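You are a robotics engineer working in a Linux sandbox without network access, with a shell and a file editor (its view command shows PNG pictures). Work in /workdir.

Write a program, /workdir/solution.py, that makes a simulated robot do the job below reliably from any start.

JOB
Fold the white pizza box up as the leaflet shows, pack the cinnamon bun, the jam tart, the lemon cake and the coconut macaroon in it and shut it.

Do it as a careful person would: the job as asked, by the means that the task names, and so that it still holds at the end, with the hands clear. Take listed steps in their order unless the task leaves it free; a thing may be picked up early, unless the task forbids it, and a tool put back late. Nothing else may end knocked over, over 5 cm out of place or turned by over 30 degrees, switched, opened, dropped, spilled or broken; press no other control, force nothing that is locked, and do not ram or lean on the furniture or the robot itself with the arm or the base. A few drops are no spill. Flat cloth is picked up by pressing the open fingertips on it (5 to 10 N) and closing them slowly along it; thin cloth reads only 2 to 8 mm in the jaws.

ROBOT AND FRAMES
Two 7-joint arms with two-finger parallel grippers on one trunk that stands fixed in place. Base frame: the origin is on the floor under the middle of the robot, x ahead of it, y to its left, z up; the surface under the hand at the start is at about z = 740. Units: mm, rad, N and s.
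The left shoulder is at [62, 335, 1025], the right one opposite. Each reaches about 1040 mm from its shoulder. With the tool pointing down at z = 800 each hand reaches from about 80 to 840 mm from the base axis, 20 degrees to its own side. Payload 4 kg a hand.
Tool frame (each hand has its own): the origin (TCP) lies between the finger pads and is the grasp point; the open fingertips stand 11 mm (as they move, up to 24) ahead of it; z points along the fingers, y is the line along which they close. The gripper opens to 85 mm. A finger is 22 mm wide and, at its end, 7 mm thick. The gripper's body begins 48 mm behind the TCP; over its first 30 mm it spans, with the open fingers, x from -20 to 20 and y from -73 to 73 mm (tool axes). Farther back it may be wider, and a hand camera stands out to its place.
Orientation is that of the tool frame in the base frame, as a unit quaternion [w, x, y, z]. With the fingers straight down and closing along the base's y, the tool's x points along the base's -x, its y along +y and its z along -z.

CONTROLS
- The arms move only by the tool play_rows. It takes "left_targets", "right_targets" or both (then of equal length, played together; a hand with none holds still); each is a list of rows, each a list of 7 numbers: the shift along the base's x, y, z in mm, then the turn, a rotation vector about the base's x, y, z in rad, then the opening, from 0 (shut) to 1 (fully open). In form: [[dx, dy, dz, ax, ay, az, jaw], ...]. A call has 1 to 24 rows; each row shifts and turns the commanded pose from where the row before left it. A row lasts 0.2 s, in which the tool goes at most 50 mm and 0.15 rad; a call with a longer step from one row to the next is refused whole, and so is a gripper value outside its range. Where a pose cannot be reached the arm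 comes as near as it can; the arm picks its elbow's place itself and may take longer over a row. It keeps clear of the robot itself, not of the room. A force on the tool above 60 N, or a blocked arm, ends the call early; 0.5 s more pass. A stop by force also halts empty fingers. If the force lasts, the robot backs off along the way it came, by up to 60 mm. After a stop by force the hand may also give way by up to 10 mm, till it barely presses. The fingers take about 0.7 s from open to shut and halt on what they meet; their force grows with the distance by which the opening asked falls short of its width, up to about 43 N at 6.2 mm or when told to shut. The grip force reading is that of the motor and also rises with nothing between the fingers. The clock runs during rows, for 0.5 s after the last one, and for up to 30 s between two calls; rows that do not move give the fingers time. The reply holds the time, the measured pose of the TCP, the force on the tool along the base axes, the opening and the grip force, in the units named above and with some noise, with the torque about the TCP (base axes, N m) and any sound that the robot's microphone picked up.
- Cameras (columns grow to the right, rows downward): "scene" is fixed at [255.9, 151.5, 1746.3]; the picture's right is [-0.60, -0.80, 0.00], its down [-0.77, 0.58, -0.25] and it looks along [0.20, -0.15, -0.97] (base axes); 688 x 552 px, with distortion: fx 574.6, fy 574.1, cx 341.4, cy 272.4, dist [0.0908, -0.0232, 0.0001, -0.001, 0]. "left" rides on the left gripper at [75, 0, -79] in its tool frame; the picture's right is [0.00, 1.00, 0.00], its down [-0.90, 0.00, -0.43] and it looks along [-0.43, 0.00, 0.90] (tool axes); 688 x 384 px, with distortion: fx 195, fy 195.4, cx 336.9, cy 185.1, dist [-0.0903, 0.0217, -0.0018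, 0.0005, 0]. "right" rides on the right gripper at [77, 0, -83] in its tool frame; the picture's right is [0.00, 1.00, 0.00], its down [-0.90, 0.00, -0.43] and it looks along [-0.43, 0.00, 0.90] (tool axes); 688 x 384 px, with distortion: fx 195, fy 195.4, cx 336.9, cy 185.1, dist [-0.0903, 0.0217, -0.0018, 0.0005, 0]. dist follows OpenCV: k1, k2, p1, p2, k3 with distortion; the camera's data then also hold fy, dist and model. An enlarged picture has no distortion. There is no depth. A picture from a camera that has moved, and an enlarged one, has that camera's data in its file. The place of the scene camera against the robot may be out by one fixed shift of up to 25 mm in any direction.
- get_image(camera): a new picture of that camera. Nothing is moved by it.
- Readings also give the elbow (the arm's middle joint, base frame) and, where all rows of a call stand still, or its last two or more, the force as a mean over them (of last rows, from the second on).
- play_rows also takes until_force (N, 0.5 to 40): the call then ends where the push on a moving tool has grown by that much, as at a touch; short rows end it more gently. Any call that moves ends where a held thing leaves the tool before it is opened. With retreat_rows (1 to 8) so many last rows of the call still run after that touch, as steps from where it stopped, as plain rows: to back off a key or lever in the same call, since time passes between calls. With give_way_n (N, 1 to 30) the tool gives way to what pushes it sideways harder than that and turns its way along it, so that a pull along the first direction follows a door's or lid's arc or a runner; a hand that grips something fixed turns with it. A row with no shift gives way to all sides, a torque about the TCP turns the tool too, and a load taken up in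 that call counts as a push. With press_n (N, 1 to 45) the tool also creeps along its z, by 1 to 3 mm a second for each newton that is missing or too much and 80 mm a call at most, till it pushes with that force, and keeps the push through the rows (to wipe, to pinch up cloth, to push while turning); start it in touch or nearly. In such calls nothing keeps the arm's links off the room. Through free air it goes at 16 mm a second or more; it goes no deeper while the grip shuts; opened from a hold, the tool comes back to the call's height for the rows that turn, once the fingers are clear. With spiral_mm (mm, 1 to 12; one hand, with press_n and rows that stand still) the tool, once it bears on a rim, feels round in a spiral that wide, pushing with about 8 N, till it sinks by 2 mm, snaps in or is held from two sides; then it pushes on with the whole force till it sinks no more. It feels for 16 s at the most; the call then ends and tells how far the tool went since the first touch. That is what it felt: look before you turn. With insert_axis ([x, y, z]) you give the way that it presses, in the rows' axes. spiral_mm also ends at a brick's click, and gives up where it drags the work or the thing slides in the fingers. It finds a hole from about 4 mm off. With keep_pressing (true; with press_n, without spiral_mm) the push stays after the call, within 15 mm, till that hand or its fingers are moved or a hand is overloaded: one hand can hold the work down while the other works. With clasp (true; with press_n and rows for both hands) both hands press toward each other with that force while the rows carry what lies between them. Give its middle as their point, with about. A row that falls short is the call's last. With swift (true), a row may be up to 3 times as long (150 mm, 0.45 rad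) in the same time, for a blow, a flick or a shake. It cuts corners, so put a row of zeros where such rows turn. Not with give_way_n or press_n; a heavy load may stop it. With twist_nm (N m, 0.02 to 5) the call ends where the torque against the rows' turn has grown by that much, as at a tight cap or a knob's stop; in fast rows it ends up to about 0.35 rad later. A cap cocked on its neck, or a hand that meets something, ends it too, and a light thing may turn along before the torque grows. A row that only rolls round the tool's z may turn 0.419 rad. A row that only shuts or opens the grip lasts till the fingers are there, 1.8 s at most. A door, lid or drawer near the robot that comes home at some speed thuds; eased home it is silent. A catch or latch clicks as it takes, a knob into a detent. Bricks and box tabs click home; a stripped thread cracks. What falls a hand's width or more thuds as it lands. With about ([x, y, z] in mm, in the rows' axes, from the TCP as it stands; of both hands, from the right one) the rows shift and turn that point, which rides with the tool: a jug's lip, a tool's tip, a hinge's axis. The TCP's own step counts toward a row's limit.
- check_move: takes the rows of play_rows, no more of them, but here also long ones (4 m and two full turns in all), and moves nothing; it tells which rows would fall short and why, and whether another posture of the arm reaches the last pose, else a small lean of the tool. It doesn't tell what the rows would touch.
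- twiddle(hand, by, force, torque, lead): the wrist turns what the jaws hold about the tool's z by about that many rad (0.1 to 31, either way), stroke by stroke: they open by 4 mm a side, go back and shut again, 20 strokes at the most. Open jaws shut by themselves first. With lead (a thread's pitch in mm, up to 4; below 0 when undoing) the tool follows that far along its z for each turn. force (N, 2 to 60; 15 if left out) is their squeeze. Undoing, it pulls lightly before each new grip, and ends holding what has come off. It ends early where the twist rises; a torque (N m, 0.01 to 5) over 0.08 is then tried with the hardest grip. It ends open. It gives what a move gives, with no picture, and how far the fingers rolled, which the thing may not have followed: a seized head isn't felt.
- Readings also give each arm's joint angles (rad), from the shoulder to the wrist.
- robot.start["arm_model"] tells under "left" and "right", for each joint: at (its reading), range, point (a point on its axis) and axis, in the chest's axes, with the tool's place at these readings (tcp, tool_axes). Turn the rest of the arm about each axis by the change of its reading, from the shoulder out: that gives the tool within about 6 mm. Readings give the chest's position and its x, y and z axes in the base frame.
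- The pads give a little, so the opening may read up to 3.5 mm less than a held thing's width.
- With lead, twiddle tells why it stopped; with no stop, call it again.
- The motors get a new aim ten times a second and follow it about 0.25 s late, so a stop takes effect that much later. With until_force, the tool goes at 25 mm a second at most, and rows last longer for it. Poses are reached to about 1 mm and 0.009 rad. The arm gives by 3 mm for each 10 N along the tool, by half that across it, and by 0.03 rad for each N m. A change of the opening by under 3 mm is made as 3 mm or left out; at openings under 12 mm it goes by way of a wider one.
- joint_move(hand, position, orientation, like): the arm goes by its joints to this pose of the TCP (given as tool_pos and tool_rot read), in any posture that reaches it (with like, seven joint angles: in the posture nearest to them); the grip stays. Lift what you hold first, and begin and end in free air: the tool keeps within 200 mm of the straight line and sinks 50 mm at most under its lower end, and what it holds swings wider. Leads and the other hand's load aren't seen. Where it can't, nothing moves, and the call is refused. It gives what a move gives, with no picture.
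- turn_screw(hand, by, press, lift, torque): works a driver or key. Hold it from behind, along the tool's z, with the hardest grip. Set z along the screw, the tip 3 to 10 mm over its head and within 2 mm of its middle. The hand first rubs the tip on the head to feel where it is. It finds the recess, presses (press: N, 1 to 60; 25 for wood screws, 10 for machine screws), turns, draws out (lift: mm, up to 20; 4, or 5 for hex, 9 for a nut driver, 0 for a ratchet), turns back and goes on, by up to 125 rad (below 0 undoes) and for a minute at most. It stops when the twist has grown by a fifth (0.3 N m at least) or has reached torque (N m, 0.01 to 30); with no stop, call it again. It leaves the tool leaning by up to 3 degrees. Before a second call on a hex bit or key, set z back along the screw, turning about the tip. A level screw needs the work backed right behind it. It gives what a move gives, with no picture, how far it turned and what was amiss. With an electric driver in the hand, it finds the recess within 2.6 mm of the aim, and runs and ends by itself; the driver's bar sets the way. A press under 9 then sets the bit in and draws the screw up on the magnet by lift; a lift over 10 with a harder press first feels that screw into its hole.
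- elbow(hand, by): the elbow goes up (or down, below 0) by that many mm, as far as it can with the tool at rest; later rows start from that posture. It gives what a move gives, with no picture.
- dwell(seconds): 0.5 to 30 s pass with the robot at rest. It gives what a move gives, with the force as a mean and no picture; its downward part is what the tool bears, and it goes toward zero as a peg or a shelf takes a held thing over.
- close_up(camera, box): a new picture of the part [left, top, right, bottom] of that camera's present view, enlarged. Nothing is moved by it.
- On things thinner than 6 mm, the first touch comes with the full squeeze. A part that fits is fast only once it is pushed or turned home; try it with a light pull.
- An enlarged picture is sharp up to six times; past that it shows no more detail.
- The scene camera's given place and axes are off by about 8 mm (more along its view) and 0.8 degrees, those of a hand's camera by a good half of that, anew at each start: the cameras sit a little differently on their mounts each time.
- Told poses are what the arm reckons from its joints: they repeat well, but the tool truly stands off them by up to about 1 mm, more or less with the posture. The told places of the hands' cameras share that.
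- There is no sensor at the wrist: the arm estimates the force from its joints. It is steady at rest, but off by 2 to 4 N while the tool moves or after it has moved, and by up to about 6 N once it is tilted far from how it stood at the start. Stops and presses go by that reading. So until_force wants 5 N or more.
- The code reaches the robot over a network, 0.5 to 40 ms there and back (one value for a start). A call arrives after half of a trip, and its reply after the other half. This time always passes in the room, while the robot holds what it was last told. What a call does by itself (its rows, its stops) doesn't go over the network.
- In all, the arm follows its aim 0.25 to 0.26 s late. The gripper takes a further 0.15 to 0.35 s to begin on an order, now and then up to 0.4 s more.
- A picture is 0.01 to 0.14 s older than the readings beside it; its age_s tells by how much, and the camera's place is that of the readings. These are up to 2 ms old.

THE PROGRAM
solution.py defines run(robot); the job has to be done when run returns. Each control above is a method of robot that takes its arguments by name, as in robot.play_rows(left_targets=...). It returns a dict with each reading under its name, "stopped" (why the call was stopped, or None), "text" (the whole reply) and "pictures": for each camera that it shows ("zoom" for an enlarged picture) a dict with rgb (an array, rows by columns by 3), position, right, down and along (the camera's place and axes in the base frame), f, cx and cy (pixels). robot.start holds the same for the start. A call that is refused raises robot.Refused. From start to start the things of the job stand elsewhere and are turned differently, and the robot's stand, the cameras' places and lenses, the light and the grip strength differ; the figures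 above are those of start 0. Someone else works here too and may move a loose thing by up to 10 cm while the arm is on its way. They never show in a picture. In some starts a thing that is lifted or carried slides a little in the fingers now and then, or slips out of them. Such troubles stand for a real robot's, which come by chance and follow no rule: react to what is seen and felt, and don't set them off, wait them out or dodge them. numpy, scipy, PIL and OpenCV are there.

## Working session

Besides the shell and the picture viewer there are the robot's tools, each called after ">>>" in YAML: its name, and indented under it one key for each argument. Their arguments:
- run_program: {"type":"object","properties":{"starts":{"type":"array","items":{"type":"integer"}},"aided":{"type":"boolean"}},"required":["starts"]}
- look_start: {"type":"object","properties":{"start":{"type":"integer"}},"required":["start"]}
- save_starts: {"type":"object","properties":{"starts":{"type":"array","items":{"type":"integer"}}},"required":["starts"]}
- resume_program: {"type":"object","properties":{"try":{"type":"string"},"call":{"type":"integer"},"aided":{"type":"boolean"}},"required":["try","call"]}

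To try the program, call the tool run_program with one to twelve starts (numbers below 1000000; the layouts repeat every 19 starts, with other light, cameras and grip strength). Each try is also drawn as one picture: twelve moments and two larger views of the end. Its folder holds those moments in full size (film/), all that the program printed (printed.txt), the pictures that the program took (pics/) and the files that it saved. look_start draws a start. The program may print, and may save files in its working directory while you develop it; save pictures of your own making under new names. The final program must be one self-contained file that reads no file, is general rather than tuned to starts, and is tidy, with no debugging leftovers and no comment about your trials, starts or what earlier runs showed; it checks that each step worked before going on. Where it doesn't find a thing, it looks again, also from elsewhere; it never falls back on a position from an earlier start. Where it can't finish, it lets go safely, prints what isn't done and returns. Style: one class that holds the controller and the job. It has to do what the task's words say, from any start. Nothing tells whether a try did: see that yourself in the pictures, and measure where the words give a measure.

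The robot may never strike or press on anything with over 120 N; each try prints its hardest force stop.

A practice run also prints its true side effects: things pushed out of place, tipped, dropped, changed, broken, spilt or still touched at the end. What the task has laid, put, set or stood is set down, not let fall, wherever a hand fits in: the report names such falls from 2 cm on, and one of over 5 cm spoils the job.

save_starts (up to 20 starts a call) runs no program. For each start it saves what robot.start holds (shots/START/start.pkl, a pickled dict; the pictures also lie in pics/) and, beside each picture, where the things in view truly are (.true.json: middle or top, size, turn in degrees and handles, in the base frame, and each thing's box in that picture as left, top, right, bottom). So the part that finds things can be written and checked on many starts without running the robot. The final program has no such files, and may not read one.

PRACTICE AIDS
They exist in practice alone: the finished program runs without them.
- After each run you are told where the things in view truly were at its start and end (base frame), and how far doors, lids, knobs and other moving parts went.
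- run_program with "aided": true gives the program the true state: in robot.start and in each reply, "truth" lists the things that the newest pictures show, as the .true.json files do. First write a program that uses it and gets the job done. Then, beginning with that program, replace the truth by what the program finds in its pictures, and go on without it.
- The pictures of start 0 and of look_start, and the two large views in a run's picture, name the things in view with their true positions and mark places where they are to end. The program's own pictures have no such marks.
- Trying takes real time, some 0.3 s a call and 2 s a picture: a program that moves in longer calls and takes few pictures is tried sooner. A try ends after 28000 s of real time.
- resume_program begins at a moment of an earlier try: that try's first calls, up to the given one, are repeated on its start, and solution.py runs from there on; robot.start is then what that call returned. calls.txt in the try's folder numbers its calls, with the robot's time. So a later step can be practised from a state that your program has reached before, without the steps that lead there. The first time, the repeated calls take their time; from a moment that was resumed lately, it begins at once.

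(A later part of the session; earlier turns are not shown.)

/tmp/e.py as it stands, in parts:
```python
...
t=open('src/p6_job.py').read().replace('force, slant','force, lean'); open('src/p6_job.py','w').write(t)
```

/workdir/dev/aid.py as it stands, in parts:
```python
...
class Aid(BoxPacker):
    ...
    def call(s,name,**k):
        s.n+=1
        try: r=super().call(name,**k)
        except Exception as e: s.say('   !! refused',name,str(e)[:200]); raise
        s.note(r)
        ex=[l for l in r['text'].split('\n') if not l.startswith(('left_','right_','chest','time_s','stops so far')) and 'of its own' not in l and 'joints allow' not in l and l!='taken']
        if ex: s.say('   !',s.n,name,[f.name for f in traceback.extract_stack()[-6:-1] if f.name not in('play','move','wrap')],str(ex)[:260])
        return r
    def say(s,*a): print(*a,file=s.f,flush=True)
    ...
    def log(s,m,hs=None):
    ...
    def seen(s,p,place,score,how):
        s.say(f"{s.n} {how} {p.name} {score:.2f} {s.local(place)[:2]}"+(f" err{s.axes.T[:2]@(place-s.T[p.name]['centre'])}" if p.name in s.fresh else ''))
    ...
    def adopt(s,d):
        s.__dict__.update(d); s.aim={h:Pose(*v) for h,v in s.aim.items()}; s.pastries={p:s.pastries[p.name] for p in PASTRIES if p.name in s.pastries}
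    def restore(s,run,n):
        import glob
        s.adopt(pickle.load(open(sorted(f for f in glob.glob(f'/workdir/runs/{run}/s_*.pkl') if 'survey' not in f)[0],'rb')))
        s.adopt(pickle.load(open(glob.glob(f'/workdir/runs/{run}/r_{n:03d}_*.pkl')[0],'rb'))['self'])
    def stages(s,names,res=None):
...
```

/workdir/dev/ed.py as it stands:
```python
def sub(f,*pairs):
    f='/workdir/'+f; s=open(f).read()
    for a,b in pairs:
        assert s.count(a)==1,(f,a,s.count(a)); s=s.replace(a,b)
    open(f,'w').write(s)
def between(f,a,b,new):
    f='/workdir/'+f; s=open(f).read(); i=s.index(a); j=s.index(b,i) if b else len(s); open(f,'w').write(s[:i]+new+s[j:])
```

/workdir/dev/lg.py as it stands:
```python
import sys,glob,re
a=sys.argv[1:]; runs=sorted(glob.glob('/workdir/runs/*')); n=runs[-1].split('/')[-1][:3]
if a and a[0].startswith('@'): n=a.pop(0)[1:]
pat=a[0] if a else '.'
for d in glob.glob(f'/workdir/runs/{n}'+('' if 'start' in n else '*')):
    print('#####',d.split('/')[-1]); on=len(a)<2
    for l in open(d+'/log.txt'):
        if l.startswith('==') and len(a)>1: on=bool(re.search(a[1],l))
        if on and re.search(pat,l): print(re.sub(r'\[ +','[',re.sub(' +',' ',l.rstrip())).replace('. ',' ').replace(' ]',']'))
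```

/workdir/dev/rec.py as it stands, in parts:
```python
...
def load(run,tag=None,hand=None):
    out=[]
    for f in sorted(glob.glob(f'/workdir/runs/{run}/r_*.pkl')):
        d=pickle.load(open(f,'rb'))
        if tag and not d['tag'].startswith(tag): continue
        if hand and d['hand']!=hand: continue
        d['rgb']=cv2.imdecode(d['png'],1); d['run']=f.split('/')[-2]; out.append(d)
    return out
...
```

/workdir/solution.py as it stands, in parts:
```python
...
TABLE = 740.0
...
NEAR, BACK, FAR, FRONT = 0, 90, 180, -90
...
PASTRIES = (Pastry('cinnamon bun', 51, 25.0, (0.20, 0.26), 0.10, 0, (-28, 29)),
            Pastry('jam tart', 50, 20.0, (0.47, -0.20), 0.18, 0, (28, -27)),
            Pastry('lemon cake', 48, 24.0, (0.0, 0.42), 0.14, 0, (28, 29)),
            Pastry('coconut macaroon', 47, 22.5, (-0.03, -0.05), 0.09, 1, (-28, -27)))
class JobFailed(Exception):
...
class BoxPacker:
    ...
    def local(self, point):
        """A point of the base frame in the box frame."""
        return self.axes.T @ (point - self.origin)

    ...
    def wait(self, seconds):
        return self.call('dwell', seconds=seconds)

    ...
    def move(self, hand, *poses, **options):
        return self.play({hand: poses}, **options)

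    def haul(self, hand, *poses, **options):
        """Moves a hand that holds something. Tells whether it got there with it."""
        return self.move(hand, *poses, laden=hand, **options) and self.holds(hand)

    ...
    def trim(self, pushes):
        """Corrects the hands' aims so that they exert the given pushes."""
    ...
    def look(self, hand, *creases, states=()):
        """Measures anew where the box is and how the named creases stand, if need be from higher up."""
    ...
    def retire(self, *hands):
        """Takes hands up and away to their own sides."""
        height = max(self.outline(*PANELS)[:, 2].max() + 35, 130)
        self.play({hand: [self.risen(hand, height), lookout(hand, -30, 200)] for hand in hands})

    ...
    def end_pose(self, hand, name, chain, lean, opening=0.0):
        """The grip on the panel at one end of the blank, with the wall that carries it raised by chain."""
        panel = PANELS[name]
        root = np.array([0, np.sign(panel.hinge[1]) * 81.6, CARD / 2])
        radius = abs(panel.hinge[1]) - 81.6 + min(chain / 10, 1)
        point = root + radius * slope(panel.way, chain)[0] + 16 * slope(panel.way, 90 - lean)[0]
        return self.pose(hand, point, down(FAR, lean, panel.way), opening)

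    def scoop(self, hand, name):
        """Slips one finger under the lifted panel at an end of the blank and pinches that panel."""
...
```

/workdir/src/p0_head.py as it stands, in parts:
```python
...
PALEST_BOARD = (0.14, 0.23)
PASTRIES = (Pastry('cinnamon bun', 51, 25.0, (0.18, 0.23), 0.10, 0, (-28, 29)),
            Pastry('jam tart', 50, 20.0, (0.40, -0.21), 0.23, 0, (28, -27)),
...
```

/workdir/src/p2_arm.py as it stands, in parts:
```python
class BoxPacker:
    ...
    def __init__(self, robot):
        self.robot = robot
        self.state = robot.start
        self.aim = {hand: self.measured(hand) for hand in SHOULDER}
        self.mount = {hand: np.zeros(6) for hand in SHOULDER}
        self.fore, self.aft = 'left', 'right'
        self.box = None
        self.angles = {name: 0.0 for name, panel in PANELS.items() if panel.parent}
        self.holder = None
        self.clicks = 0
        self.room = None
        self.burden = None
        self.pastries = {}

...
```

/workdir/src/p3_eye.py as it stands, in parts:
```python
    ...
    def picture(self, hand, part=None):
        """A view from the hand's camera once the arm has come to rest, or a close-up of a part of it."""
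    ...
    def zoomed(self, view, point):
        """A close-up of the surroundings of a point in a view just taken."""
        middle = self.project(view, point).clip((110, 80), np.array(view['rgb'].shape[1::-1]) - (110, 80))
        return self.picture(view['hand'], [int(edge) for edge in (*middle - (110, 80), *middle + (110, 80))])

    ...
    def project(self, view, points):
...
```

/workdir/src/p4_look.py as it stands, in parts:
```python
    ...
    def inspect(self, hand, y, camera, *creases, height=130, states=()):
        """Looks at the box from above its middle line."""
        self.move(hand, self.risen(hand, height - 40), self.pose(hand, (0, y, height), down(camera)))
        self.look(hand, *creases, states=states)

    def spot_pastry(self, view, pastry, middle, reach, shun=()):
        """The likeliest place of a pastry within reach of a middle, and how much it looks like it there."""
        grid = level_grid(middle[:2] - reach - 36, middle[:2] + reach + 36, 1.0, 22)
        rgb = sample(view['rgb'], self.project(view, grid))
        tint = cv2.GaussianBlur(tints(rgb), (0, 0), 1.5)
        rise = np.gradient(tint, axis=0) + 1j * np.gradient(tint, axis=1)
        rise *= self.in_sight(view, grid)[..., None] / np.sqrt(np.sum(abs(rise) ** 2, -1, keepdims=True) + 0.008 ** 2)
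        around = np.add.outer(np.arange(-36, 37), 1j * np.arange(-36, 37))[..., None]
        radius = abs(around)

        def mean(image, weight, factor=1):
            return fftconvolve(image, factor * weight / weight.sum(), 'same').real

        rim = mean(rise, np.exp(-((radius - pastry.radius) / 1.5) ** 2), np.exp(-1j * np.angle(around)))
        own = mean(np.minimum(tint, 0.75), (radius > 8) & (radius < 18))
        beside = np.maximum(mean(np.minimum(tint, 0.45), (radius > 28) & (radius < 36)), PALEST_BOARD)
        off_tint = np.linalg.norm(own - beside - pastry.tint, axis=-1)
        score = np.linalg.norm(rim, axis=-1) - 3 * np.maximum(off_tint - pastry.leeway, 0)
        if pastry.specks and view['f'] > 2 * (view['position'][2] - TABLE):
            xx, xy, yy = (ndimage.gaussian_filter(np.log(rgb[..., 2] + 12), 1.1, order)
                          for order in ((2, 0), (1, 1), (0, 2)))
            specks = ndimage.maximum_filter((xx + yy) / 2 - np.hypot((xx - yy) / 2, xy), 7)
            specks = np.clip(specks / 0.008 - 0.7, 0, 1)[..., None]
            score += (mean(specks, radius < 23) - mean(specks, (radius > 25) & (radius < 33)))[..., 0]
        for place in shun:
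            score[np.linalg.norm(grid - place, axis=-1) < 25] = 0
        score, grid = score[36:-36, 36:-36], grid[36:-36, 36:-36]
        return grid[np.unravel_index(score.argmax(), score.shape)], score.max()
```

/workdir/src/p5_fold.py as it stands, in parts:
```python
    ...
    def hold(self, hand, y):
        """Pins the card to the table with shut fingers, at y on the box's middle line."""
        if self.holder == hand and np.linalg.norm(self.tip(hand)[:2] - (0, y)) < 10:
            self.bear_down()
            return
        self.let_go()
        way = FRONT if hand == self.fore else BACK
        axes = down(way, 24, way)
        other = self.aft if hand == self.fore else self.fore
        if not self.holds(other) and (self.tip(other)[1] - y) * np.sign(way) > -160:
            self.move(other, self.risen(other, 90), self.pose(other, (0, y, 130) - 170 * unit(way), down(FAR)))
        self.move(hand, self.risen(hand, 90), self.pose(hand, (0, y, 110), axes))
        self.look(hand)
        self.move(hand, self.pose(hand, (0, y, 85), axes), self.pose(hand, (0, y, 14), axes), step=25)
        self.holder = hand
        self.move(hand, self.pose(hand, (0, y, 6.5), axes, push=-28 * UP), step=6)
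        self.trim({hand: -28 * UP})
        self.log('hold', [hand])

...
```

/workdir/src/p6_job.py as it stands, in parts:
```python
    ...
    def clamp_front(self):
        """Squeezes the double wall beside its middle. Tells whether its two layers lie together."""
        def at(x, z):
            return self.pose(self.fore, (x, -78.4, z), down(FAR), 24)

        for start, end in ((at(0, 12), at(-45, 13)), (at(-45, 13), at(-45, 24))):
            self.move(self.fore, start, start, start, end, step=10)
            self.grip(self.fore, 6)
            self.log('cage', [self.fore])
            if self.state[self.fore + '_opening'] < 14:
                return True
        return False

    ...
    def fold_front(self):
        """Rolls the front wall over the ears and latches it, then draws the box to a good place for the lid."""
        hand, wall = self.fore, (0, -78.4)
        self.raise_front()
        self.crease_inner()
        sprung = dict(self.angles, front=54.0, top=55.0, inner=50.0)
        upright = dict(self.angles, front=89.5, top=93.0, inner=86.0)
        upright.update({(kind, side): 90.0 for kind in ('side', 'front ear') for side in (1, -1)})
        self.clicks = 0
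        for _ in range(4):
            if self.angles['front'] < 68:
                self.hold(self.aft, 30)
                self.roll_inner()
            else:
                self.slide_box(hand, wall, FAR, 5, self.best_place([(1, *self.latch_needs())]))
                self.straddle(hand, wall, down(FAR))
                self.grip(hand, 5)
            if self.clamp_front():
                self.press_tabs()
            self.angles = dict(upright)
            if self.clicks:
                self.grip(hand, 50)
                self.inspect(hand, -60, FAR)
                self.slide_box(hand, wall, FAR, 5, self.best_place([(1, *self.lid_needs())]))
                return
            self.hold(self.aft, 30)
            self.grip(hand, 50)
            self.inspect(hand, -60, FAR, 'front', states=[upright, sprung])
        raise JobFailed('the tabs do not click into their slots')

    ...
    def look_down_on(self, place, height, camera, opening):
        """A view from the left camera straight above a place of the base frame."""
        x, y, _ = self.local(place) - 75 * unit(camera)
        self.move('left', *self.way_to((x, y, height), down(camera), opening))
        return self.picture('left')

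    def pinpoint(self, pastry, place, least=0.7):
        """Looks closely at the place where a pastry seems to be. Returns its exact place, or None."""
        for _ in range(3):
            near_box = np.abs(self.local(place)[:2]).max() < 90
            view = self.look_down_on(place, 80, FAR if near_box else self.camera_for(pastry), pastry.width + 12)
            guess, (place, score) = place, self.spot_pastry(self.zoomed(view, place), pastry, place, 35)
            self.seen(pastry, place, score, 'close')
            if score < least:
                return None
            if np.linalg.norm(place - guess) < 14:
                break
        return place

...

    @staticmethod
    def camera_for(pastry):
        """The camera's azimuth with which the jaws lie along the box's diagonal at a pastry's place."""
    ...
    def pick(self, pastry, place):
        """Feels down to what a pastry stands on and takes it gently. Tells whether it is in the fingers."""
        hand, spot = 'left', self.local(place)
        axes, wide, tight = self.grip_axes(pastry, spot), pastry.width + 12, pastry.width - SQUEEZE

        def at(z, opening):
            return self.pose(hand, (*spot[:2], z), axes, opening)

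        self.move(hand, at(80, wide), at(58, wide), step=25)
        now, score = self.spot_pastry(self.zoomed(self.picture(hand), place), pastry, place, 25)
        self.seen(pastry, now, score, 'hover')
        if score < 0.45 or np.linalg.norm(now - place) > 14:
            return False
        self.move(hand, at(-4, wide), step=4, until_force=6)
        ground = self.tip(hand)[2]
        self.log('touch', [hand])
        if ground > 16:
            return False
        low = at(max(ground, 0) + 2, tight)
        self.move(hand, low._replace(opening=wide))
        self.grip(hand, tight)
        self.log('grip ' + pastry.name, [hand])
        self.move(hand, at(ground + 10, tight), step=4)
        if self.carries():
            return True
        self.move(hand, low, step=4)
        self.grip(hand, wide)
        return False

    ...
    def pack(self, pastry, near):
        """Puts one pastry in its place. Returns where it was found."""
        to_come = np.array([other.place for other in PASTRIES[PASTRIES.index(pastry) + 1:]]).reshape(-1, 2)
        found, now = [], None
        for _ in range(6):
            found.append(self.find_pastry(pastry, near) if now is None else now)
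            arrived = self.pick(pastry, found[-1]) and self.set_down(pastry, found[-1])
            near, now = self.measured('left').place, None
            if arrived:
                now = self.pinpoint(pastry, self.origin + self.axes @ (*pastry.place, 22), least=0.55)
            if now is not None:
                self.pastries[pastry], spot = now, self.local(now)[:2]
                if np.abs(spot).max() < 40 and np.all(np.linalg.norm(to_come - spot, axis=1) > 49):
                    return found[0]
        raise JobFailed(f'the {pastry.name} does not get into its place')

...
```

```bash
cd /workdir && python3 - <<'E'
import sys; sys.path.insert(0,'dev')
from ed import *
sub('src/p0_head.py',("(0.18, 0.23), 0.10","(0.20, 0.26), 0.12"))
sub('src/p6_job.py',('''        sprung = dict(self.angles, front=54.0, top=55.0, inner=50.0)
        upright = dict(self.angles, front=89.5, top=93.0, inner=86.0)
        upright.update({(kind, side): 90.0 for kind in ('side', 'front ear') for side in (1, -1)})
''','''        upright = dict(self.angles, front=89.5, top=83.0, inner=96.0)
        upright.update({(kind, side): 90.0 for kind in ('side', 'front ear') for side in (1, -1)})
        sprung = dict(upright, front=54.0, top=55.0, inner=48.0)
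'''),("if self.state[self.fore + '_opening'] < 14:","if self.state[self.fore + '_opening'] < 13:"))
E
cat > dev/e1.py <<'E'
class D(Aid):
    def exp(s):
        hand=s.fore; s.angles['inner']=22.; s.scoop(hand,'inner'); s.log('s')
        s.haul(hand, *[s.end_pose(hand, 'inner', chain, max(30 - chain / 2, 0)) for chain in range(5, 96, 10)], step=10); s.log('h'); s.wait(4); s.log('w')
        s.move(hand, *[s.end_pose(hand, 'inner', chain, 90 - chain) for chain in (85, 75, 65)], step=10); s.log('b')
        s.wait(.5); s.log('w')
        r=s.call('play_rows',left_targets=[[0]*6+[60/85]]*3); s.log('g')
def run(robot):
    s=D(robot); s.restore('072_start72',199); s.look(s.fore); s.stages(['exp'])
E
cat src/p[0-6]*.py dev/aid.py dev/e1.py > solution.py
```

```text
(no output)
```

>>> resume_program:
  try: "072_start72"
  call: 199
  aided: true

```text
start 72: the program ran to its end; ended at 374 s after 9 calls; force stops 0; side effects: cake box is still touched; picture: runs/073_start72/film.png
truly, at the start (base frame, mm): white pizza box middle [619.0, -294.0, 742.0], turned -160.0 degrees; cinnamon bun middle [533.0, -11.0, 759.0], turned 90.0 degrees; white pizza box inside top [619.0, -295.0, 743.0], turned -160.0 degrees; jam tart middle [533.0, 73.0, 759.0], turned 170.0 degrees; lemon cake middle [449.0, -11.0, 760.0], turned -110.0 degrees; coconut macaroon middle [449.0, 73.0, 761.0], turned -30.0 degrees; white pizza box right side middle [523.0, -328.0, 742.0], turned to 0.0 degrees (shut 90.0, open 0.0); white pizza box right front ear middle [487.0, -227.0, 742.0], turned to -0.0 degrees (shut 90.0, open 0.0); white pizza box right back ear middle [559.0, -427.0, 742.0], turned to 0.0 degrees (shut 90.0, open 0.0); white pizza box front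 wall middle [583.0, -194.0, 742.0], turned to -0.0 degrees (shut 90.0, open 0.0); white pizza box back wall middle [655.0, -394.0, 742.0], turned to 0.2 degrees (shut 90.0, open 0.0); white pizza box wall top middle [573.0, -168.0, 742.0], turned to 0.0 degrees (shut 90.0, open 0.0); white pizza box inner wall middle [564.0, -142.0, 742.0], turned to 0.0 degrees (shut 90.0, open 0.0); small cake board middle [491.0, 31.0, 744.0], turned -90.0 degrees; white pizza box right lid wing middle [604.0, -523.0, 743.0], turned to -0.0 degrees (shut 90.0, open 0.0); white pizza box left side middle [714.0, -259.0, 742.0], turned to 0.0 degrees (shut 90.0, open 0.0)
truly, at the end (base frame, mm): white pizza box middle [469.0, -278.0, 741.0], turned -177.0 degrees; cinnamon bun middle [533.0, -11.0, 759.0], turned 90.0 degrees; white pizza box inside top [469.0, -280.0, 743.0], turned -177.0 degrees; jam tart middle [533.0, 73.0, 759.0], turned 170.0 degrees; lemon cake middle [449.0, -11.0, 760.0], turned -110.0 degrees; coconut macaroon middle [449.0, 73.0, 761.0], turned -30.0 degrees; white pizza box inner wall middle [463.0, -149.0, 805.0], turned to 6.8 degrees (shut 90.0, open 0.0); white pizza box wall top middle [464.0, -163.0, 781.0], turned to 4.6 degrees (shut 90.0, open 0.0); white pizza box right back ear middle [424.0, -354.0, 766.0], turned to 99.3 degrees (shut 90.0, open 0.0); white pizza box left back ear middle [524.0, -353.0, 769.0], turned to 91.8 degrees (shut 90.0, open 0.0); white pizza box front wall middle [465.0, -181.0, 760.0], turned to 49.1 degrees (shut 90.0, open 0.0); white pizza box back wall middle [474.0, -385.0, 742.0], turned to 0.1 degrees (shut 90.0, open 0.0); white pizza box right side middle [393.0, -282.0, 766.0], turned to 90.3 degrees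 (shut 90.0, open 0.0); white pizza box left front ear middle [515.0, -195.0, 769.0], turned to 84.4 degrees (shut 90.0, open 0.0); white pizza box right front ear middle [418.0, -201.0, 766.0], turned to 87.4 degrees (shut 90.0, open 0.0); white pizza box left side middle [548.0, -275.0, 766.0], turned to 84.3 degrees (shut 90.0, open 0.0)
truly, parts that move: white pizza box right side turns from 90 (shut) to 0 (open) degrees: 0 at the start, 0 to 159.2 on the way, 90.3 at the end; white pizza box right front ear turns from 90 (shut) to 0 (open) degrees: -0 at the start, -73 to 148.7 on the way, 87.4 at the end; white pizza box right back ear turns from 90 (shut) to 0 (open) degrees: 0 at the start, -73 to 169.5 on the way, 99.3 at the end; white pizza box front wall turns from 90 (shut) to 0 (open) degrees: -0 at the start, -0 to 89.9 on the way, 49.1 at the end; white pizza box back wall turns from 90 (shut) to 0 (open) degrees: 0.2 at the start, -0.1 to 2.3 on the way, 0.1 at the end; white pizza box wall top turns from 90 (shut) to 0 (open) degrees: 0 at the start, 0 to 18.9 on the way, 4.6 at the end; white pizza box inner wall turns from 90 (shut) to 0 (open) degrees: 0 at the start, -1.2 to 34.9 on the way, 6.8 at the end; white pizza box right lid wing turns from 90 (shut) to 0 (open) degrees: -0 at the start, -0 to -0 on the way, 0 at the end
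```

```bash
cd /workdir && python3 dev/lg.py | cut -c1-220
```

```text
##### 073_start72
201 see run 0.84 mv1 err(-0.1,-0.7,0.0)
== exp call 201 t 352.9
203 scoop l[0.9 -140 16] P[1 -7 -1] w3.2/22.8 box(0.1,0.5,-0.1) FW7 WT17 IW35
203 s l[0.9 -140 16] P[1 -7 -1] w3.2/22.8 r[4.5 29.7 6.1] P[5 -2 -34] box(0.1,0.5,-0.1)
204 h l[2.6 -80.7 69.2] P[-2 4 9] w2.9/22.5 r[5.5 28.3 7.2] P[4 1 -37] box(1.5,-0.3,0.4 tilt2) FW90 WT1 IW-1 BW2 nFE90 fFE90
205 w l[2.4 -80.2 69.3] P[-1 3 9] w2.9/22.9 r[5.5 28.7 7.3] P[3 0 -38] box(1.5,0.0,0.3 tilt2)
206 b l[2.3 -111.1 64.3] P[-2 -4 9] w2.9/22.4 r[5.3 29 7.8] P[3 0 -39] box(1.4,0.4,0.2 tilt2) FW60 IW2 nFE88 fFE85
207 w l[2.1 -111.2 64.5] P[-2 -4 9] w2.9/22.4 r[5.3 28.9 7.8] P[3 0 -39] box(1.3,0.4,0.1 tilt2)
208 g l[2.4 -112.8 68.7] P[0 0 -1] w60.8/0.2 r[5.9 28.7 6.4] P[5 1 -34] box(1.4,-0.3,0.2) FW49 WT5 IW7 BW0
real 33 sim 373.8
```

```bash
cd /workdir && python3 - <<'E'
import sys; sys.path.insert(0,'dev')
from ed import *
sub('src/p6_job.py',('''for chain in (85, 75, 65)], step=10)
''','''for chain in (85, 75, 65)], step=10)
                self.trim({hand: np.zeros(3)})
'''))
between('src/p3_eye.py','''        middle = self.project(view, point).clip(''','''    @staticmethod
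    def view_of''','''        half = np.array([110, 80]) * np.clip(170 / np.linalg.norm(point - view['position']), 0.52, 1)
        middle = self.project(view, point).clip(half, np.array(view['rgb'].shape[1::-1]) - half)
        return self.picture(view['hand'], [int(edge) for edge in (*middle - half, *middle + half)])

''')
sub('src/p4_look.py',("(radius > 25) & (radius < 33)))[..., 0]","(radius > 25) & (radius < 33)))[..., 0] - 0.15"))
between('src/p6_job.py','''    def pinpoint(self''','''    @staticmethod
    def camera_for''','''    def pinpoint(self, pastry, place):
        """Looks closely at the place where a pastry seems to be. Returns its exact place, or None."""
        for _ in range(3):
            in_box = np.abs(self.local(place)[:2]).max() < 90
            view = self.look_down_on(place, 80, FAR if in_box else self.camera_for(pastry), pastry.width + 12)
            guess, (place, score) = place, self.spot_pastry(self.zoomed(view, place), pastry, place, 35)
            self.seen(pastry, place, score, 'close')
            if score < (0.48 if in_box else 0.56):
                return None
            if np.linalg.norm(place - guess) < 14:
                break
        return place

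    def likely_place(self, view, pastry, middle):
        """Goes through the likeliest spots of a wide view, enlarged. Returns one that shows the pastry, or None."""
        shun = [self.pastries[other] for other in PASTRIES[:PASTRIES.index(pastry)]]
        for _ in range(4):
            spot, score = self.spot_pastry(view, pastry, middle, 260, shun)
            self.seen(pastry, spot, score, 'wide')
            place, score = self.spot_pastry(self.zoomed(view, spot), pastry, spot, 35, shun)
            self.seen(pastry, place, score, 'zoom')
            if score > 0.56:
                return place
            shun.append(spot)
        return None

    def find_pastry(self, pastry, near):
        """Looks for a pastry from above a likely place, then from elsewhere."""
        for x, y in (near[:2] + (30, 0), (540, 240), (680, 200), self.box[:2] + (30, 0), (420, 200), (560, 60),
                     near[:2], self.box[:2] - (60, 0)):
            middle = np.array([x, y, TABLE])
            view = self.look_down_on(middle, 235, FAR, 85)
            for other in PASTRIES[PASTRIES.index(pastry) + 1:]:
                place, score = self.spot_pastry(view, other, middle, 260)
                if score > 0.62:
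                    self.pastries[other] = place
            place = self.likely_place(view, pastry, middle)
            exact = None if place is None else self.pinpoint(pastry, place)
            if exact is not None:
                return exact
        raise JobFailed(f'the {pastry.name} is not to be seen')

''')
sub('src/p6_job.py',(", least=0.55)",")"),("if score < 0.45 or np.linalg.norm(now - place) > 14:","if score < 0.38 or np.linalg.norm(now - place) > 14:"))
E
cat > dev/e1.py <<'E'
class D(Aid):
    def exp(s):
        s.retire('right')
        for x,y in((540,240),(680,200),(420,200),(560,60)):
            m=np.array([x,y,TABLE]); v=s.look_down_on(m,235,FAR,85)
            for p in PASTRIES:
                shun=[]
                for i in range(3 if p.specks else 2):
                    sp,sc=s.spot_pastry(v,p,m,260,shun); pl,s2=s.spot_pastry(s.zoomed(v,sp),p,sp,35,shun); shun.append(sp)
                    s.say(x,p.name[:4],f'{sc:.2f} {s2:.2f}',[k[:4] for k,t in s.T.items() if np.linalg.norm(np.array(t['centre'][:2])-pl[:2])<12])
def run(robot):
    s=D(robot); s.adopt(pickle.load(open('/workdir/runs/072_start%s/s_pack_all.pkl'%(18 if abs(s.state['time_s']-721)<3 else 94),'rb'))); s.stages(['exp','pack_all'])
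E
cat src/p[0-6]*.py dev/aid.py dev/e1.py > solution.py; grep -h "== pack" runs/072_start{18,94}/log.txt
```

```text
== pack_all call 420 t 721.0
== pack_all call 371 t 654.4
```

>>> resume_program:
  try: "072_start18"
  call: 420
  aided: true

```text
start 18: the program ran to its end; ended at 729 s after 4 calls; force stops 0; side effects: none; picture: runs/074_start18/film.png
truly, at the start (base frame, mm): white pizza box middle [382.0, -202.0, 741.0], turned 11.0 degrees; cinnamon bun middle [509.0, 250.0, 759.0], turned 133.0 degrees; white pizza box inside top [382.0, -201.0, 743.0], turned 11.0 degrees; jam tart middle [452.0, 312.0, 759.0], turned -147.0 degrees; lemon cake middle [448.0, 193.0, 760.0], turned -67.0 degrees; coconut macaroon middle [390.0, 254.0, 761.0], turned 13.0 degrees; small cake board middle [450.0, 252.0, 744.0], turned -47.0 degrees; white pizza box right back ear middle [461.0, -79.0, 741.0], turned to 0.0 degrees (shut 90.0, open 0.0); white pizza box back wall middle [362.0, -98.0, 741.0], turned to -0.0 degrees (shut 90.0, open 0.0); white pizza box right lid wing middle [431.0, 22.0, 741.0], turned to 0.0 degrees (shut 90.0, open 0.0); white pizza box right side middle [481.0, -183.0, 741.0], turned to -0.0 degrees (shut 90.0, open 0.0); white pizza box lid middle [342.0, 1.0, 741.0], turned to 0.0 degrees (shut 90.0, open 0.0); white pizza box left back ear middle [263.0, -118.0, 741.0], turned to 0.0 degrees (shut 90.0, open 0.0); white pizza box left lid wing middle [252.0, -13.0, 741.0], turned to 0.0 degrees (shut 90.0, open 0.0); white pizza box lid flap middle [323.0, 96.0, 741.0], turned to 0.0 degrees (shut 90.0, open 0.0); pizza box leaflet middle [757.0, -156.0, 873.0], turned -78.0 degrees
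truly, at the end (base frame, mm): white pizza box middle [423.0, -212.0, 741.0], turned -2.0 degrees; cinnamon bun middle [509.0, 251.0, 759.0], turned 133.0 degrees; white pizza box inside top [423.0, -210.0, 743.0], turned -2.0 degrees; jam tart middle [452.0, 312.0, 759.0], turned -147.0 degrees; lemon cake middle [448.0, 193.0, 760.0], turned -67.0 degrees; coconut macaroon middle [390.0, 254.0, 761.0], turned 13.0 degrees; small cake board middle [450.0, 252.0, 744.0], turned -47.0 degrees; white pizza box lid flap middle [430.0, -6.0, 912.0], turned to 62.6 degrees (shut 90.0, open 0.0); white pizza box wall top middle [420.0, -290.0, 791.0], turned to 87.5 degrees (shut 90.0, open 0.0); white pizza box front wall middle [420.0, -293.0, 766.0], turned to 89.4 degrees (shut 90.0, open 0.0); white pizza box inner wall middle [421.0, -286.0, 767.0], turned to 91.7 degrees (shut 90.0, open 0.0); white pizza box lid middle [429.0, -46.0, 835.0], turned to 8.7 degrees (shut 90.0, open 0.0); white pizza box right lid wing middle [498.0, -61.0, 849.0], turned to 96.1 degrees (shut 90.0, open 0.0); white pizza box left lid wing middle [358.0, -56.0, 849.0], turned to 96.5 degrees (shut 90.0, open 0.0); white pizza box left side middle [347.0, -209.0, 766.0], turned to 90.9 degrees (shut 90.0, open 0.0); white pizza box right side middle [499.0, -214.0, 766.0], turned to 90.5 degrees (shut 90.0, open 0.0)
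truly, parts that move: white pizza box right back ear turns from 90 (shut) to 0 (open) degrees: 0 at the start, -73.1 to 160.3 on the way, 90.1 at the end; white pizza box back wall turns from 90 (shut) to 0 (open) degrees: -0 at the start, -0.3 to 84.3 on the way, 42.6 at the end; white pizza box right lid wing turns from 90 (shut) to 0 (open) degrees: 0 at the start, 0 to 164.3 on the way, 96.1 at the end; white pizza box right side turns from 90 (shut) to 0 (open) degrees: -0 at the start, -0 to 159.2 on the way, 90.5 at the end; white pizza box lid turns from 90 (shut) to 0 (open) degrees: 0 at the start, -1.6 to 22.6 on the way, 8.7 at the end; white pizza box left back ear turns from 90 (shut) to 0 (open) degrees: 0 at the start, -72.9 to 170.6 on the way, 99.9 at the end; white pizza box left lid wing turns from 90 (shut) to 0 (open) degrees: 0 at the start, 0 to 164.7 on the way, 96.5 at the end; white pizza box lid flap turns from 90 (shut) to 0 (open) degrees: 0 at the start, -1.2 to 110.1 on the way, 62.6 at the end
```

```bash
cd /workdir && python3 dev/lg.py . exp | tr '\n' ';' | tr -d "'"; python3 dev/lg.py 'wide|zoom|close|hover|FAIL' pack | cut -d' ' -f2,4,5 | tr '\n' ';'
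```

```text
##### 074_start18;== exp call 420 t 721.0;FAILED Traceback (most recent call last):; File "solution.py", line 1571, in stages; s.say(f== {n} call {s.n} t {s.state["time_s"]}); getattr(s,n)(); ~~~~~~~~~~~~^^; File "solution.py", line 1587, in exp; s.say(x,p.name[:4],f{sc:.2f} {s2:.2f},[k[:4] for k,t in s.T.items() if np.linalg.norm(np.array(t[centre][:2])-pl[:2])<12]); ~^^^^^^^^^^;KeyError: centre;real 11 sim 727.7;074_start18;
```

```bash
cd /workdir && sed -i "s/t\['centre'\]/t.get('centre',[0,0])/" dev/e1.py; cat src/p[0-6]*.py dev/aid.py dev/e1.py > solution.py
```

```text
(no output)
```

>>> resume_program:
  try: "072_start94"
  call: 371
  aided: true

```text
start 94: the program ran to its end; ended at 870 s after 161 calls; force stops 0; side effects: none; picture: runs/075_start94/film.png
truly, at the start (base frame, mm): white pizza box middle [382.0, -202.0, 741.0], turned 11.0 degrees; cinnamon bun middle [509.0, 250.0, 759.0], turned 133.0 degrees; white pizza box inside top [382.0, -201.0, 743.0], turned 11.0 degrees; jam tart middle [452.0, 312.0, 759.0], turned -147.0 degrees; lemon cake middle [448.0, 193.0, 760.0], turned -67.0 degrees; coconut macaroon middle [390.0, 254.0, 761.0], turned 13.0 degrees; white pizza box right side middle [481.0, -183.0, 741.0], turned to -0.0 degrees (shut 90.0, open 0.0); white pizza box right back ear middle [461.0, -79.0, 741.0], turned to 0.0 degrees (shut 90.0, open 0.0); pizza box leaflet middle [757.0, -156.0, 873.0], turned -78.0 degrees; white pizza box right front ear middle [502.0, -288.0, 741.0], turned to -0.0 degrees (shut 90.0, open 0.0); white pizza box back wall middle [362.0, -98.0, 741.0], turned to -0.0 degrees (shut 90.0, open 0.0); white pizza box right lid wing middle [431.0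, 22.0, 741.0], turned to 0.0 degrees (shut 90.0, open 0.0); small cake board middle [450.0, 252.0, 744.0], turned -47.0 degrees; white pizza box front wall middle [403.0, -307.0, 741.0], turned to -0.0 degrees (shut 90.0, open 0.0); white pizza box wall top middle [408.0, -334.0, 741.0], turned to -0.0 degrees (shut 90.0, open 0.0); white pizza box lid middle [342.0, 1.0, 741.0], turned to 0.0 degrees (shut 90.0, open 0.0)
truly, at the end (base frame, mm): white pizza box middle [419.0, -211.0, 741.0], turned -2.0 degrees; cinnamon bun middle [447.0, -183.0, 753.0], turned 133.0 degrees; white pizza box inside top [419.0, -210.0, 743.0], turned -2.0 degrees; jam tart middle [391.0, -236.0, 753.0], turned -147.0 degrees; lemon cake middle [393.0, -183.0, 754.0], turned -67.0 degrees; coconut macaroon middle [444.0, -241.0, 755.0], turned 13.0 degrees; white pizza box left side middle [343.0, -209.0, 766.0], turned to 91.2 degrees (shut 90.0, open 0.0); white pizza box wall top middle [417.0, -290.0, 790.0], turned to 93.4 degrees (shut 90.0, open 0.0); white pizza box inner wall middle [417.0, -286.0, 766.0], turned to 85.8 degrees (shut 90.0, open 0.0); white pizza box front wall middle [417.0, -293.0, 766.0], turned to 89.4 degrees (shut 90.0, open 0.0); white pizza box left back ear middle [373.0, -134.0, 765.0], turned to 95.3 degrees (shut 90.0, open 0.0); white pizza box right side middle [496.0, -214.0, 766.0], turned to 90.2 degrees (shut 90.0, open 0.0); white pizza box back wall middle [423.0, -111.0, 758.0], turned to 42.2 degrees (shut 90.0, open 0.0); white pizza box right back ear middle [471.0, -137.0, 766.0], turned to 95.9 degrees (shut 90.0, open 0.0); white pizza box left lid wing middle [355.0, -55.0, 848.0], turned to 96.2 degrees (shut 90.0, open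 0.0); white pizza box lid middle [425.0, -45.0, 834.0], turned to 8.4 degrees (shut 90.0, open 0.0)
truly, parts that move: white pizza box right side turns from 90 (shut) to 0 (open) degrees: -0 at the start, -0 to 159.3 on the way, 90.2 at the end; white pizza box right back ear turns from 90 (shut) to 0 (open) degrees: 0 at the start, -73.3 to 163.9 on the way, 95.9 at the end; white pizza box right front ear turns from 90 (shut) to 0 (open) degrees: -0 at the start, -73.3 to 149.1 on the way, 89.6 at the end; white pizza box back wall turns from 90 (shut) to 0 (open) degrees: -0 at the start, -0.5 to 82.3 on the way, 42.2 at the end; white pizza box right lid wing turns from 90 (shut) to 0 (open) degrees: 0 at the start, 0 to 164.5 on the way, 96.1 at the end; white pizza box front wall turns from 90 (shut) to 0 (open) degrees: -0 at the start, -0 to 91.1 on the way, 89.4 at the end; white pizza box wall top turns from 90 (shut) to 0 (open) degrees: -0 at the start, -1 to 98.3 on the way, 93.4 at the end; white pizza box lid turns from 90 (shut) to 0 (open) degrees: 0 at the start, -1.6 to 22.3 on the way, 8.4 at the end
```

```bash
cd /workdir && python3 dev/lg.py . exp | tr '\n' ';' | tr -d "'"; python3 dev/lg.py 'wide|zoom|close|hover|FAIL' pack | cut -d' ' -f2,4,5 | tr '\n' ';'
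```

```text
##### 075_start94;== exp call 371 t 654.4;540 cinn 0.96 0.95 [cinn];540 cinn 0.53 0.51 [lemo];540 jam 0.99 0.98 [jam ];540 jam 0.16 0.31 [];540 lemo 0.98 0.96 [lemo];540 lemo 0.59 0.42 [cinn];540 coco 0.76 0.95 [coco];540 coco 0.48 0.32 [];540 coco 0.47 0.28 [];680 cinn 0.95 0.86 [cinn];680 cinn 0.57 0.53 [lemo];680 jam 0.47 0.69 [jam ];680 jam 0.00 0.00 [];680 lemo 0.95 0.92 [lemo];680 lemo 0.58 0.22 [cinn];680 coco 0.46 0.16 [];680 coco 0.43 0.21 [];680 coco 0.41 0.11 [];420 cinn 0.79 0.83 [cinn];420 cinn 0.54 0.53 [lemo];420 jam 0.99 0.97 [jam ];420 jam 0.19 0.13 [];420 lemo 0.98 0.99 [lemo];420 lemo 0.45 0.35 [cinn];420 coco 0.59 0.92 [coco];420 coco 0.42 -0.09 [];420 coco 0.39 0.46 [];560 cinn 0.92 0.77 [cinn];560 cinn 0.54 0.55 [lemo];560 jam 0.92 0.91 [jam ];560 jam 0.11 0.17 [];560 lemo 0.97 0.94 [lemo];560 lemo 0.52 0.24 [cinn];560 coco 0.77 0.94 [coco];560 coco 0.48 0.18 [];560 coco 0.47 0.37 [];075_start94;wide bun 0.96;zoom bun 0.95;close bun 0.91;hover bun 0.91;close bun 0.81;wide tart 0.99;zoom tart 0.98;close tart 0.98;hover tart 0.88;close tart 0.93;wide cake 0.97;zoom cake 0.95;close cake 0.99;hover cake 0.94;close cake 0.97;wide macaroon 0.79;zoom macaroon 1.02;close macaroon 1.03;hover macaroon 0.78;close macaroon 0.72;
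```

```bash
cd /workdir && python3 - <<'E'
import sys; sys.path.insert(0,'dev')
from ed import *
sub('src/p4_look.py',('''        """Looks at the box from above its middle line."""
''','''        """Looks at the box from above its middle line, and pins it anew if it has moved under the holding hand."""
'''),('''        self.look(hand, *creases, states=states)
''','''        self.look(hand, *creases, states=states)
        if self.holder:
            self.hold(self.holder, self.held_at)
'''))
sub('src/p2_arm.py',("        self.holder = None\n","        self.holder, self.held_at = None, 0\n"))
sub('src/p5_fold.py',("        self.holder = hand\n","        self.holder, self.held_at = hand, y\n"))
E
sed -n 172,245p src/p3_eye.py; sed -n 1,41p src/p4_look.py; cat dev/fin.py
```

```text
    def search(self, views, low, high, yaws):
        """Sets the box where, between two corners of the table, the views show the most of its level edges."""
        self.box = np.zeros(3)
        points, outs, normals, plain = self.edges({'position': 1e4 * UP})
        along = np.cross(outs, normals)
        level = (abs(along[:, 2]) < 0.2) & plain
        level &= EDGE_CREASE | (np.arange(len(level)) % 2 == 0)
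        ground, rim = (level & (abs(points[:, 2] - TABLE - height) < 5) for height in (CARD, 50))
        layers = []
        for height, power, chosen, ways in ((CARD, 1, ground & ~EDGE_CREASE & (normals[:, 2] > 0.95), -outs),
                                            (CARD, 2, ground & EDGE_CREASE, np.cross(along, UP)),
                                            (50, 2, rim, np.cross(along, UP))):
            if chosen.any():
                field = self.edge_field(views, level_grid(np.subtract(low, 340), np.add(high, 340), 2, height), power)
                layers.append((field, power, points[chosen, :2] @ (1, 1j), ways[chosen, :2] @ (1, 1j)))
        rows, columns = (np.subtract(high, low) // 4).astype(int)
        best = -np.inf
        for yaw in yaws:
            spin = np.exp(1j * np.radians(yaw))
            score = np.zeros((rows, columns), np.complex64)
            for field, power, spots, ways in layers:
                for cell, way in zip((spots * spin / 4 + 85.5 + 85.5j).tolist(), (ways * spin).conj().tolist()):
                    i, j = int(cell.real), int(cell.imag)
                    score += way ** power * field[i:i + rows, j:j + columns]
            if score.real.max() > best:
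                best = score.real.max()
                self.box = np.array([*(low + 4.0 * np.array(np.unravel_index(score.real.argmax(), score.shape))), yaw])

    def edge_field(self, views, grid, power):
        """Where the views show edges on a level grid: the way to the brighter side, as a complex number's power."""
        field, count = 0, 0
        for view in views:
            shown = self.in_sight(view, grid[::2, ::2])
            shade = cv2.GaussianBlur(np.log(sample(view['rgb'], self.project(view, grid))[..., 0] + 20), (0, 0), 1)
            rise = np.gradient(shade, axis=0) + 1j * np.gradient(shade, axis=1)
            rise = np.exp(1j * power * np.angle(rise)) * np.clip(abs(rise) / 0.04 - 0.6, 0, 1)
            rise = cv2.GaussianBlur(np.dstack([rise.real, rise.imag]), (0, 0), 1.5)[::2, ::2] @ (1, 1j)
            field, count = field + rise * shown, count + shown
        return (field / np.maximum(count, 1)).astype(np.complex64)

    def chart(self, views):
        """Maps how far each spot of the table is from its edge and from other things, and what lies on the blank."""
        grid = level_grid(CHART_LOW, CHART_HIGH, CHART_PITCH, 0)
        covered = np.any([inside(panel.outline, (grid - self.origin) @ self.axes) for panel in PANELS.values()], 0)
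        bare, seen, plain = np.zeros((3, *covered.shape), bool)
        for view in views:
            ray = view['position'] - grid
            shown = self.in_sight(view, grid) & (ray[..., 2] > 0.45 * np.linalg.norm(ray, axis=-1))
            card = shown & ndimage.binary_erosion(covered, iterations=3)
            if card.sum() > 100:
                colour = np.log(sample(cv2.GaussianBlur(view['rgb'], (0, 0), 1.2), self.project(view, grid)) + 5)
                red, green, blue = np.moveaxis(colour - np.median(colour[card], 0), -1, 0)
                bare |= shown & (2 * green - red - blue > 0.09) & (green - red > 0.01) & (green > -1.2)
                plain |= shown & (red > -1.6) & (np.hypot(red - green, green - blue) < 0.4)
                seen |= shown & (red > -1.6)
        bare = ndimage.binary_closing(ndimage.binary_opening(bare, iterations=2), iterations=2)
        labels = ndimage.label(bare)[0]
        around = ndimage.binary_dilation(covered, iterations=4)
        bare = np.isin(labels, np.flatnonzero(np.bincount(labels[around & bare]) > 40))
        table = np.zeros(bare.shape, np.uint8)
        cv2.fillConvexPoly(table, cv2.convexHull(np.argwhere(bare)[:, ::-1].astype(np.int32)), 1)
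        free = ndimage.binary_closing(bare | covered, iterations=3) & (table > 0)
        labels = ndimage.label(ndimage.binary_opening(seen & ~plain & (table > 0), iterations=2))[0]
        things = (labels > 0) & (np.bincount(labels.ravel())[labels] > 300)
        if (things & around).any():
            distance = CHART_PITCH * ndimage.distance_transform_edt(~(things & around))
            free &= distance > 35
            unfit = ndimage.binary_dilation(around, iterations=2) | ~ndimage.binary_erosion(things, iterations=4)
            self.burden = grid[np.unravel_index(np.argmin(distance + 1e3 * unfit), distance.shape)]
        self.room = CHART_PITCH * (ndimage.distance_transform_edt(free) - ndimage.distance_transform_edt(~free))

    def calibrate(self):
        """Looks at the flat blank from many sides with both cameras and fits their mounts to it."""
        views = []
        for hand, end, y in ((self.aft, 1, 270), (self.fore, -1, -130)):
            self.retire(*set(SHOULDER) - {hand})
            for point, camera in (((0, 30 * end, 150), 90 * end), ((0, y, 170), 135 * end), ((0, y, 60), FAR),
                                  ((0, y + 60 * end, 80), -90 * end), ((0, y / 2, 150), FAR)):
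                self.move(hand, self.pose(hand, point, down(camera)))
                views.append(self.picture(hand))
        self.fit(views, mounts=True, spans=(20, 14, 10, 6, 4, 3, 3))
        return views

    def survey(self):
        """Finds the blank, calibrates both hand cameras on it and maps the free table."""
        for hand in sorted(SHOULDER, key=lambda each: self.aim[each].place[1] * SHOULDER[each][1]):
            self.swing_to(hand, lookout(hand))
        for ahead in (0, 70, -70):
            self.mount = {hand: np.zeros(6) for hand in SHOULDER}
            wide = []
            for outward in (0, 70):
                self.play({hand: [lookout(hand, ahead, 0, outward)] * 3 for hand in SHOULDER})
                wide += [self.picture(hand) for hand in SHOULDER]
            self.search(wide, (250, -450), (730, 350), np.arange(0, 360, 2.5))
            self.fit(wide, mounts=True)
            if max(self.agreement(view).sum() for view in wide) < 60:
                continue
            self.fore, self.aft = ('left', 'right') if unit(self.box[2])[0] < 0 else ('right', 'left')
            close = self.calibrate()
            shares = [self.share([view]) for view in close]
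            self.log(f'survey {[round(100 * share) for share in shares]}', [])
            if min(shares) > 0.5:
                self.chart(wide + close)
                return
        raise JobFailed('the flat box is not to be seen')

    def share(self, views):
        """The share of the box's edges that the views show where they should."""
        found = np.concatenate([self.agreement(view) for view in views])
        return found.sum() / max(len(found), 40)

import re,glob
t=''.join(open(f).read() for f in sorted(glob.glob('/workdir/src/p[0-6]*.py')))
t=t.replace("reached, trace = 0.0, ''","reached = 0.0")
t=''.join(l for l in t.splitlines(True) if not re.match(r'\s*(self\.(log|say|seen)\(|trace \+=)',l))
assert not re.search(r'self\.(log|say|seen)\b|trace',t)
open('/workdir/dev/final.py','w').write(t)
for i,l in enumerate(t.split('\n'),1):
    if len(l)>120: print('long',i,l)
print(len(t.split('\n')),'lines')
```

```bash
cd /workdir && python3 - <<'E'
import sys; sys.path.insert(0,'dev')
from ed import *
sub('src/p6_job.py',("else 0.56)","else 0.62)"),("if score > 0.56:","if score > 0.62:"))
E
echo 'def run(robot): Aid(robot).stages(ALL)' > dev/e1.py; cat src/p[0-6]*.py > dev/sol.py; python3 dev/fin.py && cp dev/final.py solution.py && python3 dev/mock.py; python3 -m pyflakes solution.py 2>&1 | head; for f in $(grep -oP 'def \K\w+' solution.py | sort -u); do [ $(grep -c "\b$f\b" solution.py) -lt 2 ] && echo unused $f; done; grep -n '#' solution.py; cp -r src src_076
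```

```text
1447 lines
The box is folded, packed and shut.
ok
python3.13: No module named pyflakes
unused __init__
unused run
199:    # ---------------------------------------------------------------- arms
351:    # ---------------------------------------------------------------- cameras
712:    # ---------------------------------------------------------------- handling the card
928:    # ---------------------------------------------------------------- the leaflet's steps
1209:    # ---------------------------------------------------------------- packing
1370:    # ---------------------------------------------------------------- shutting
1420:    # ---------------------------------------------------------------- the job
```

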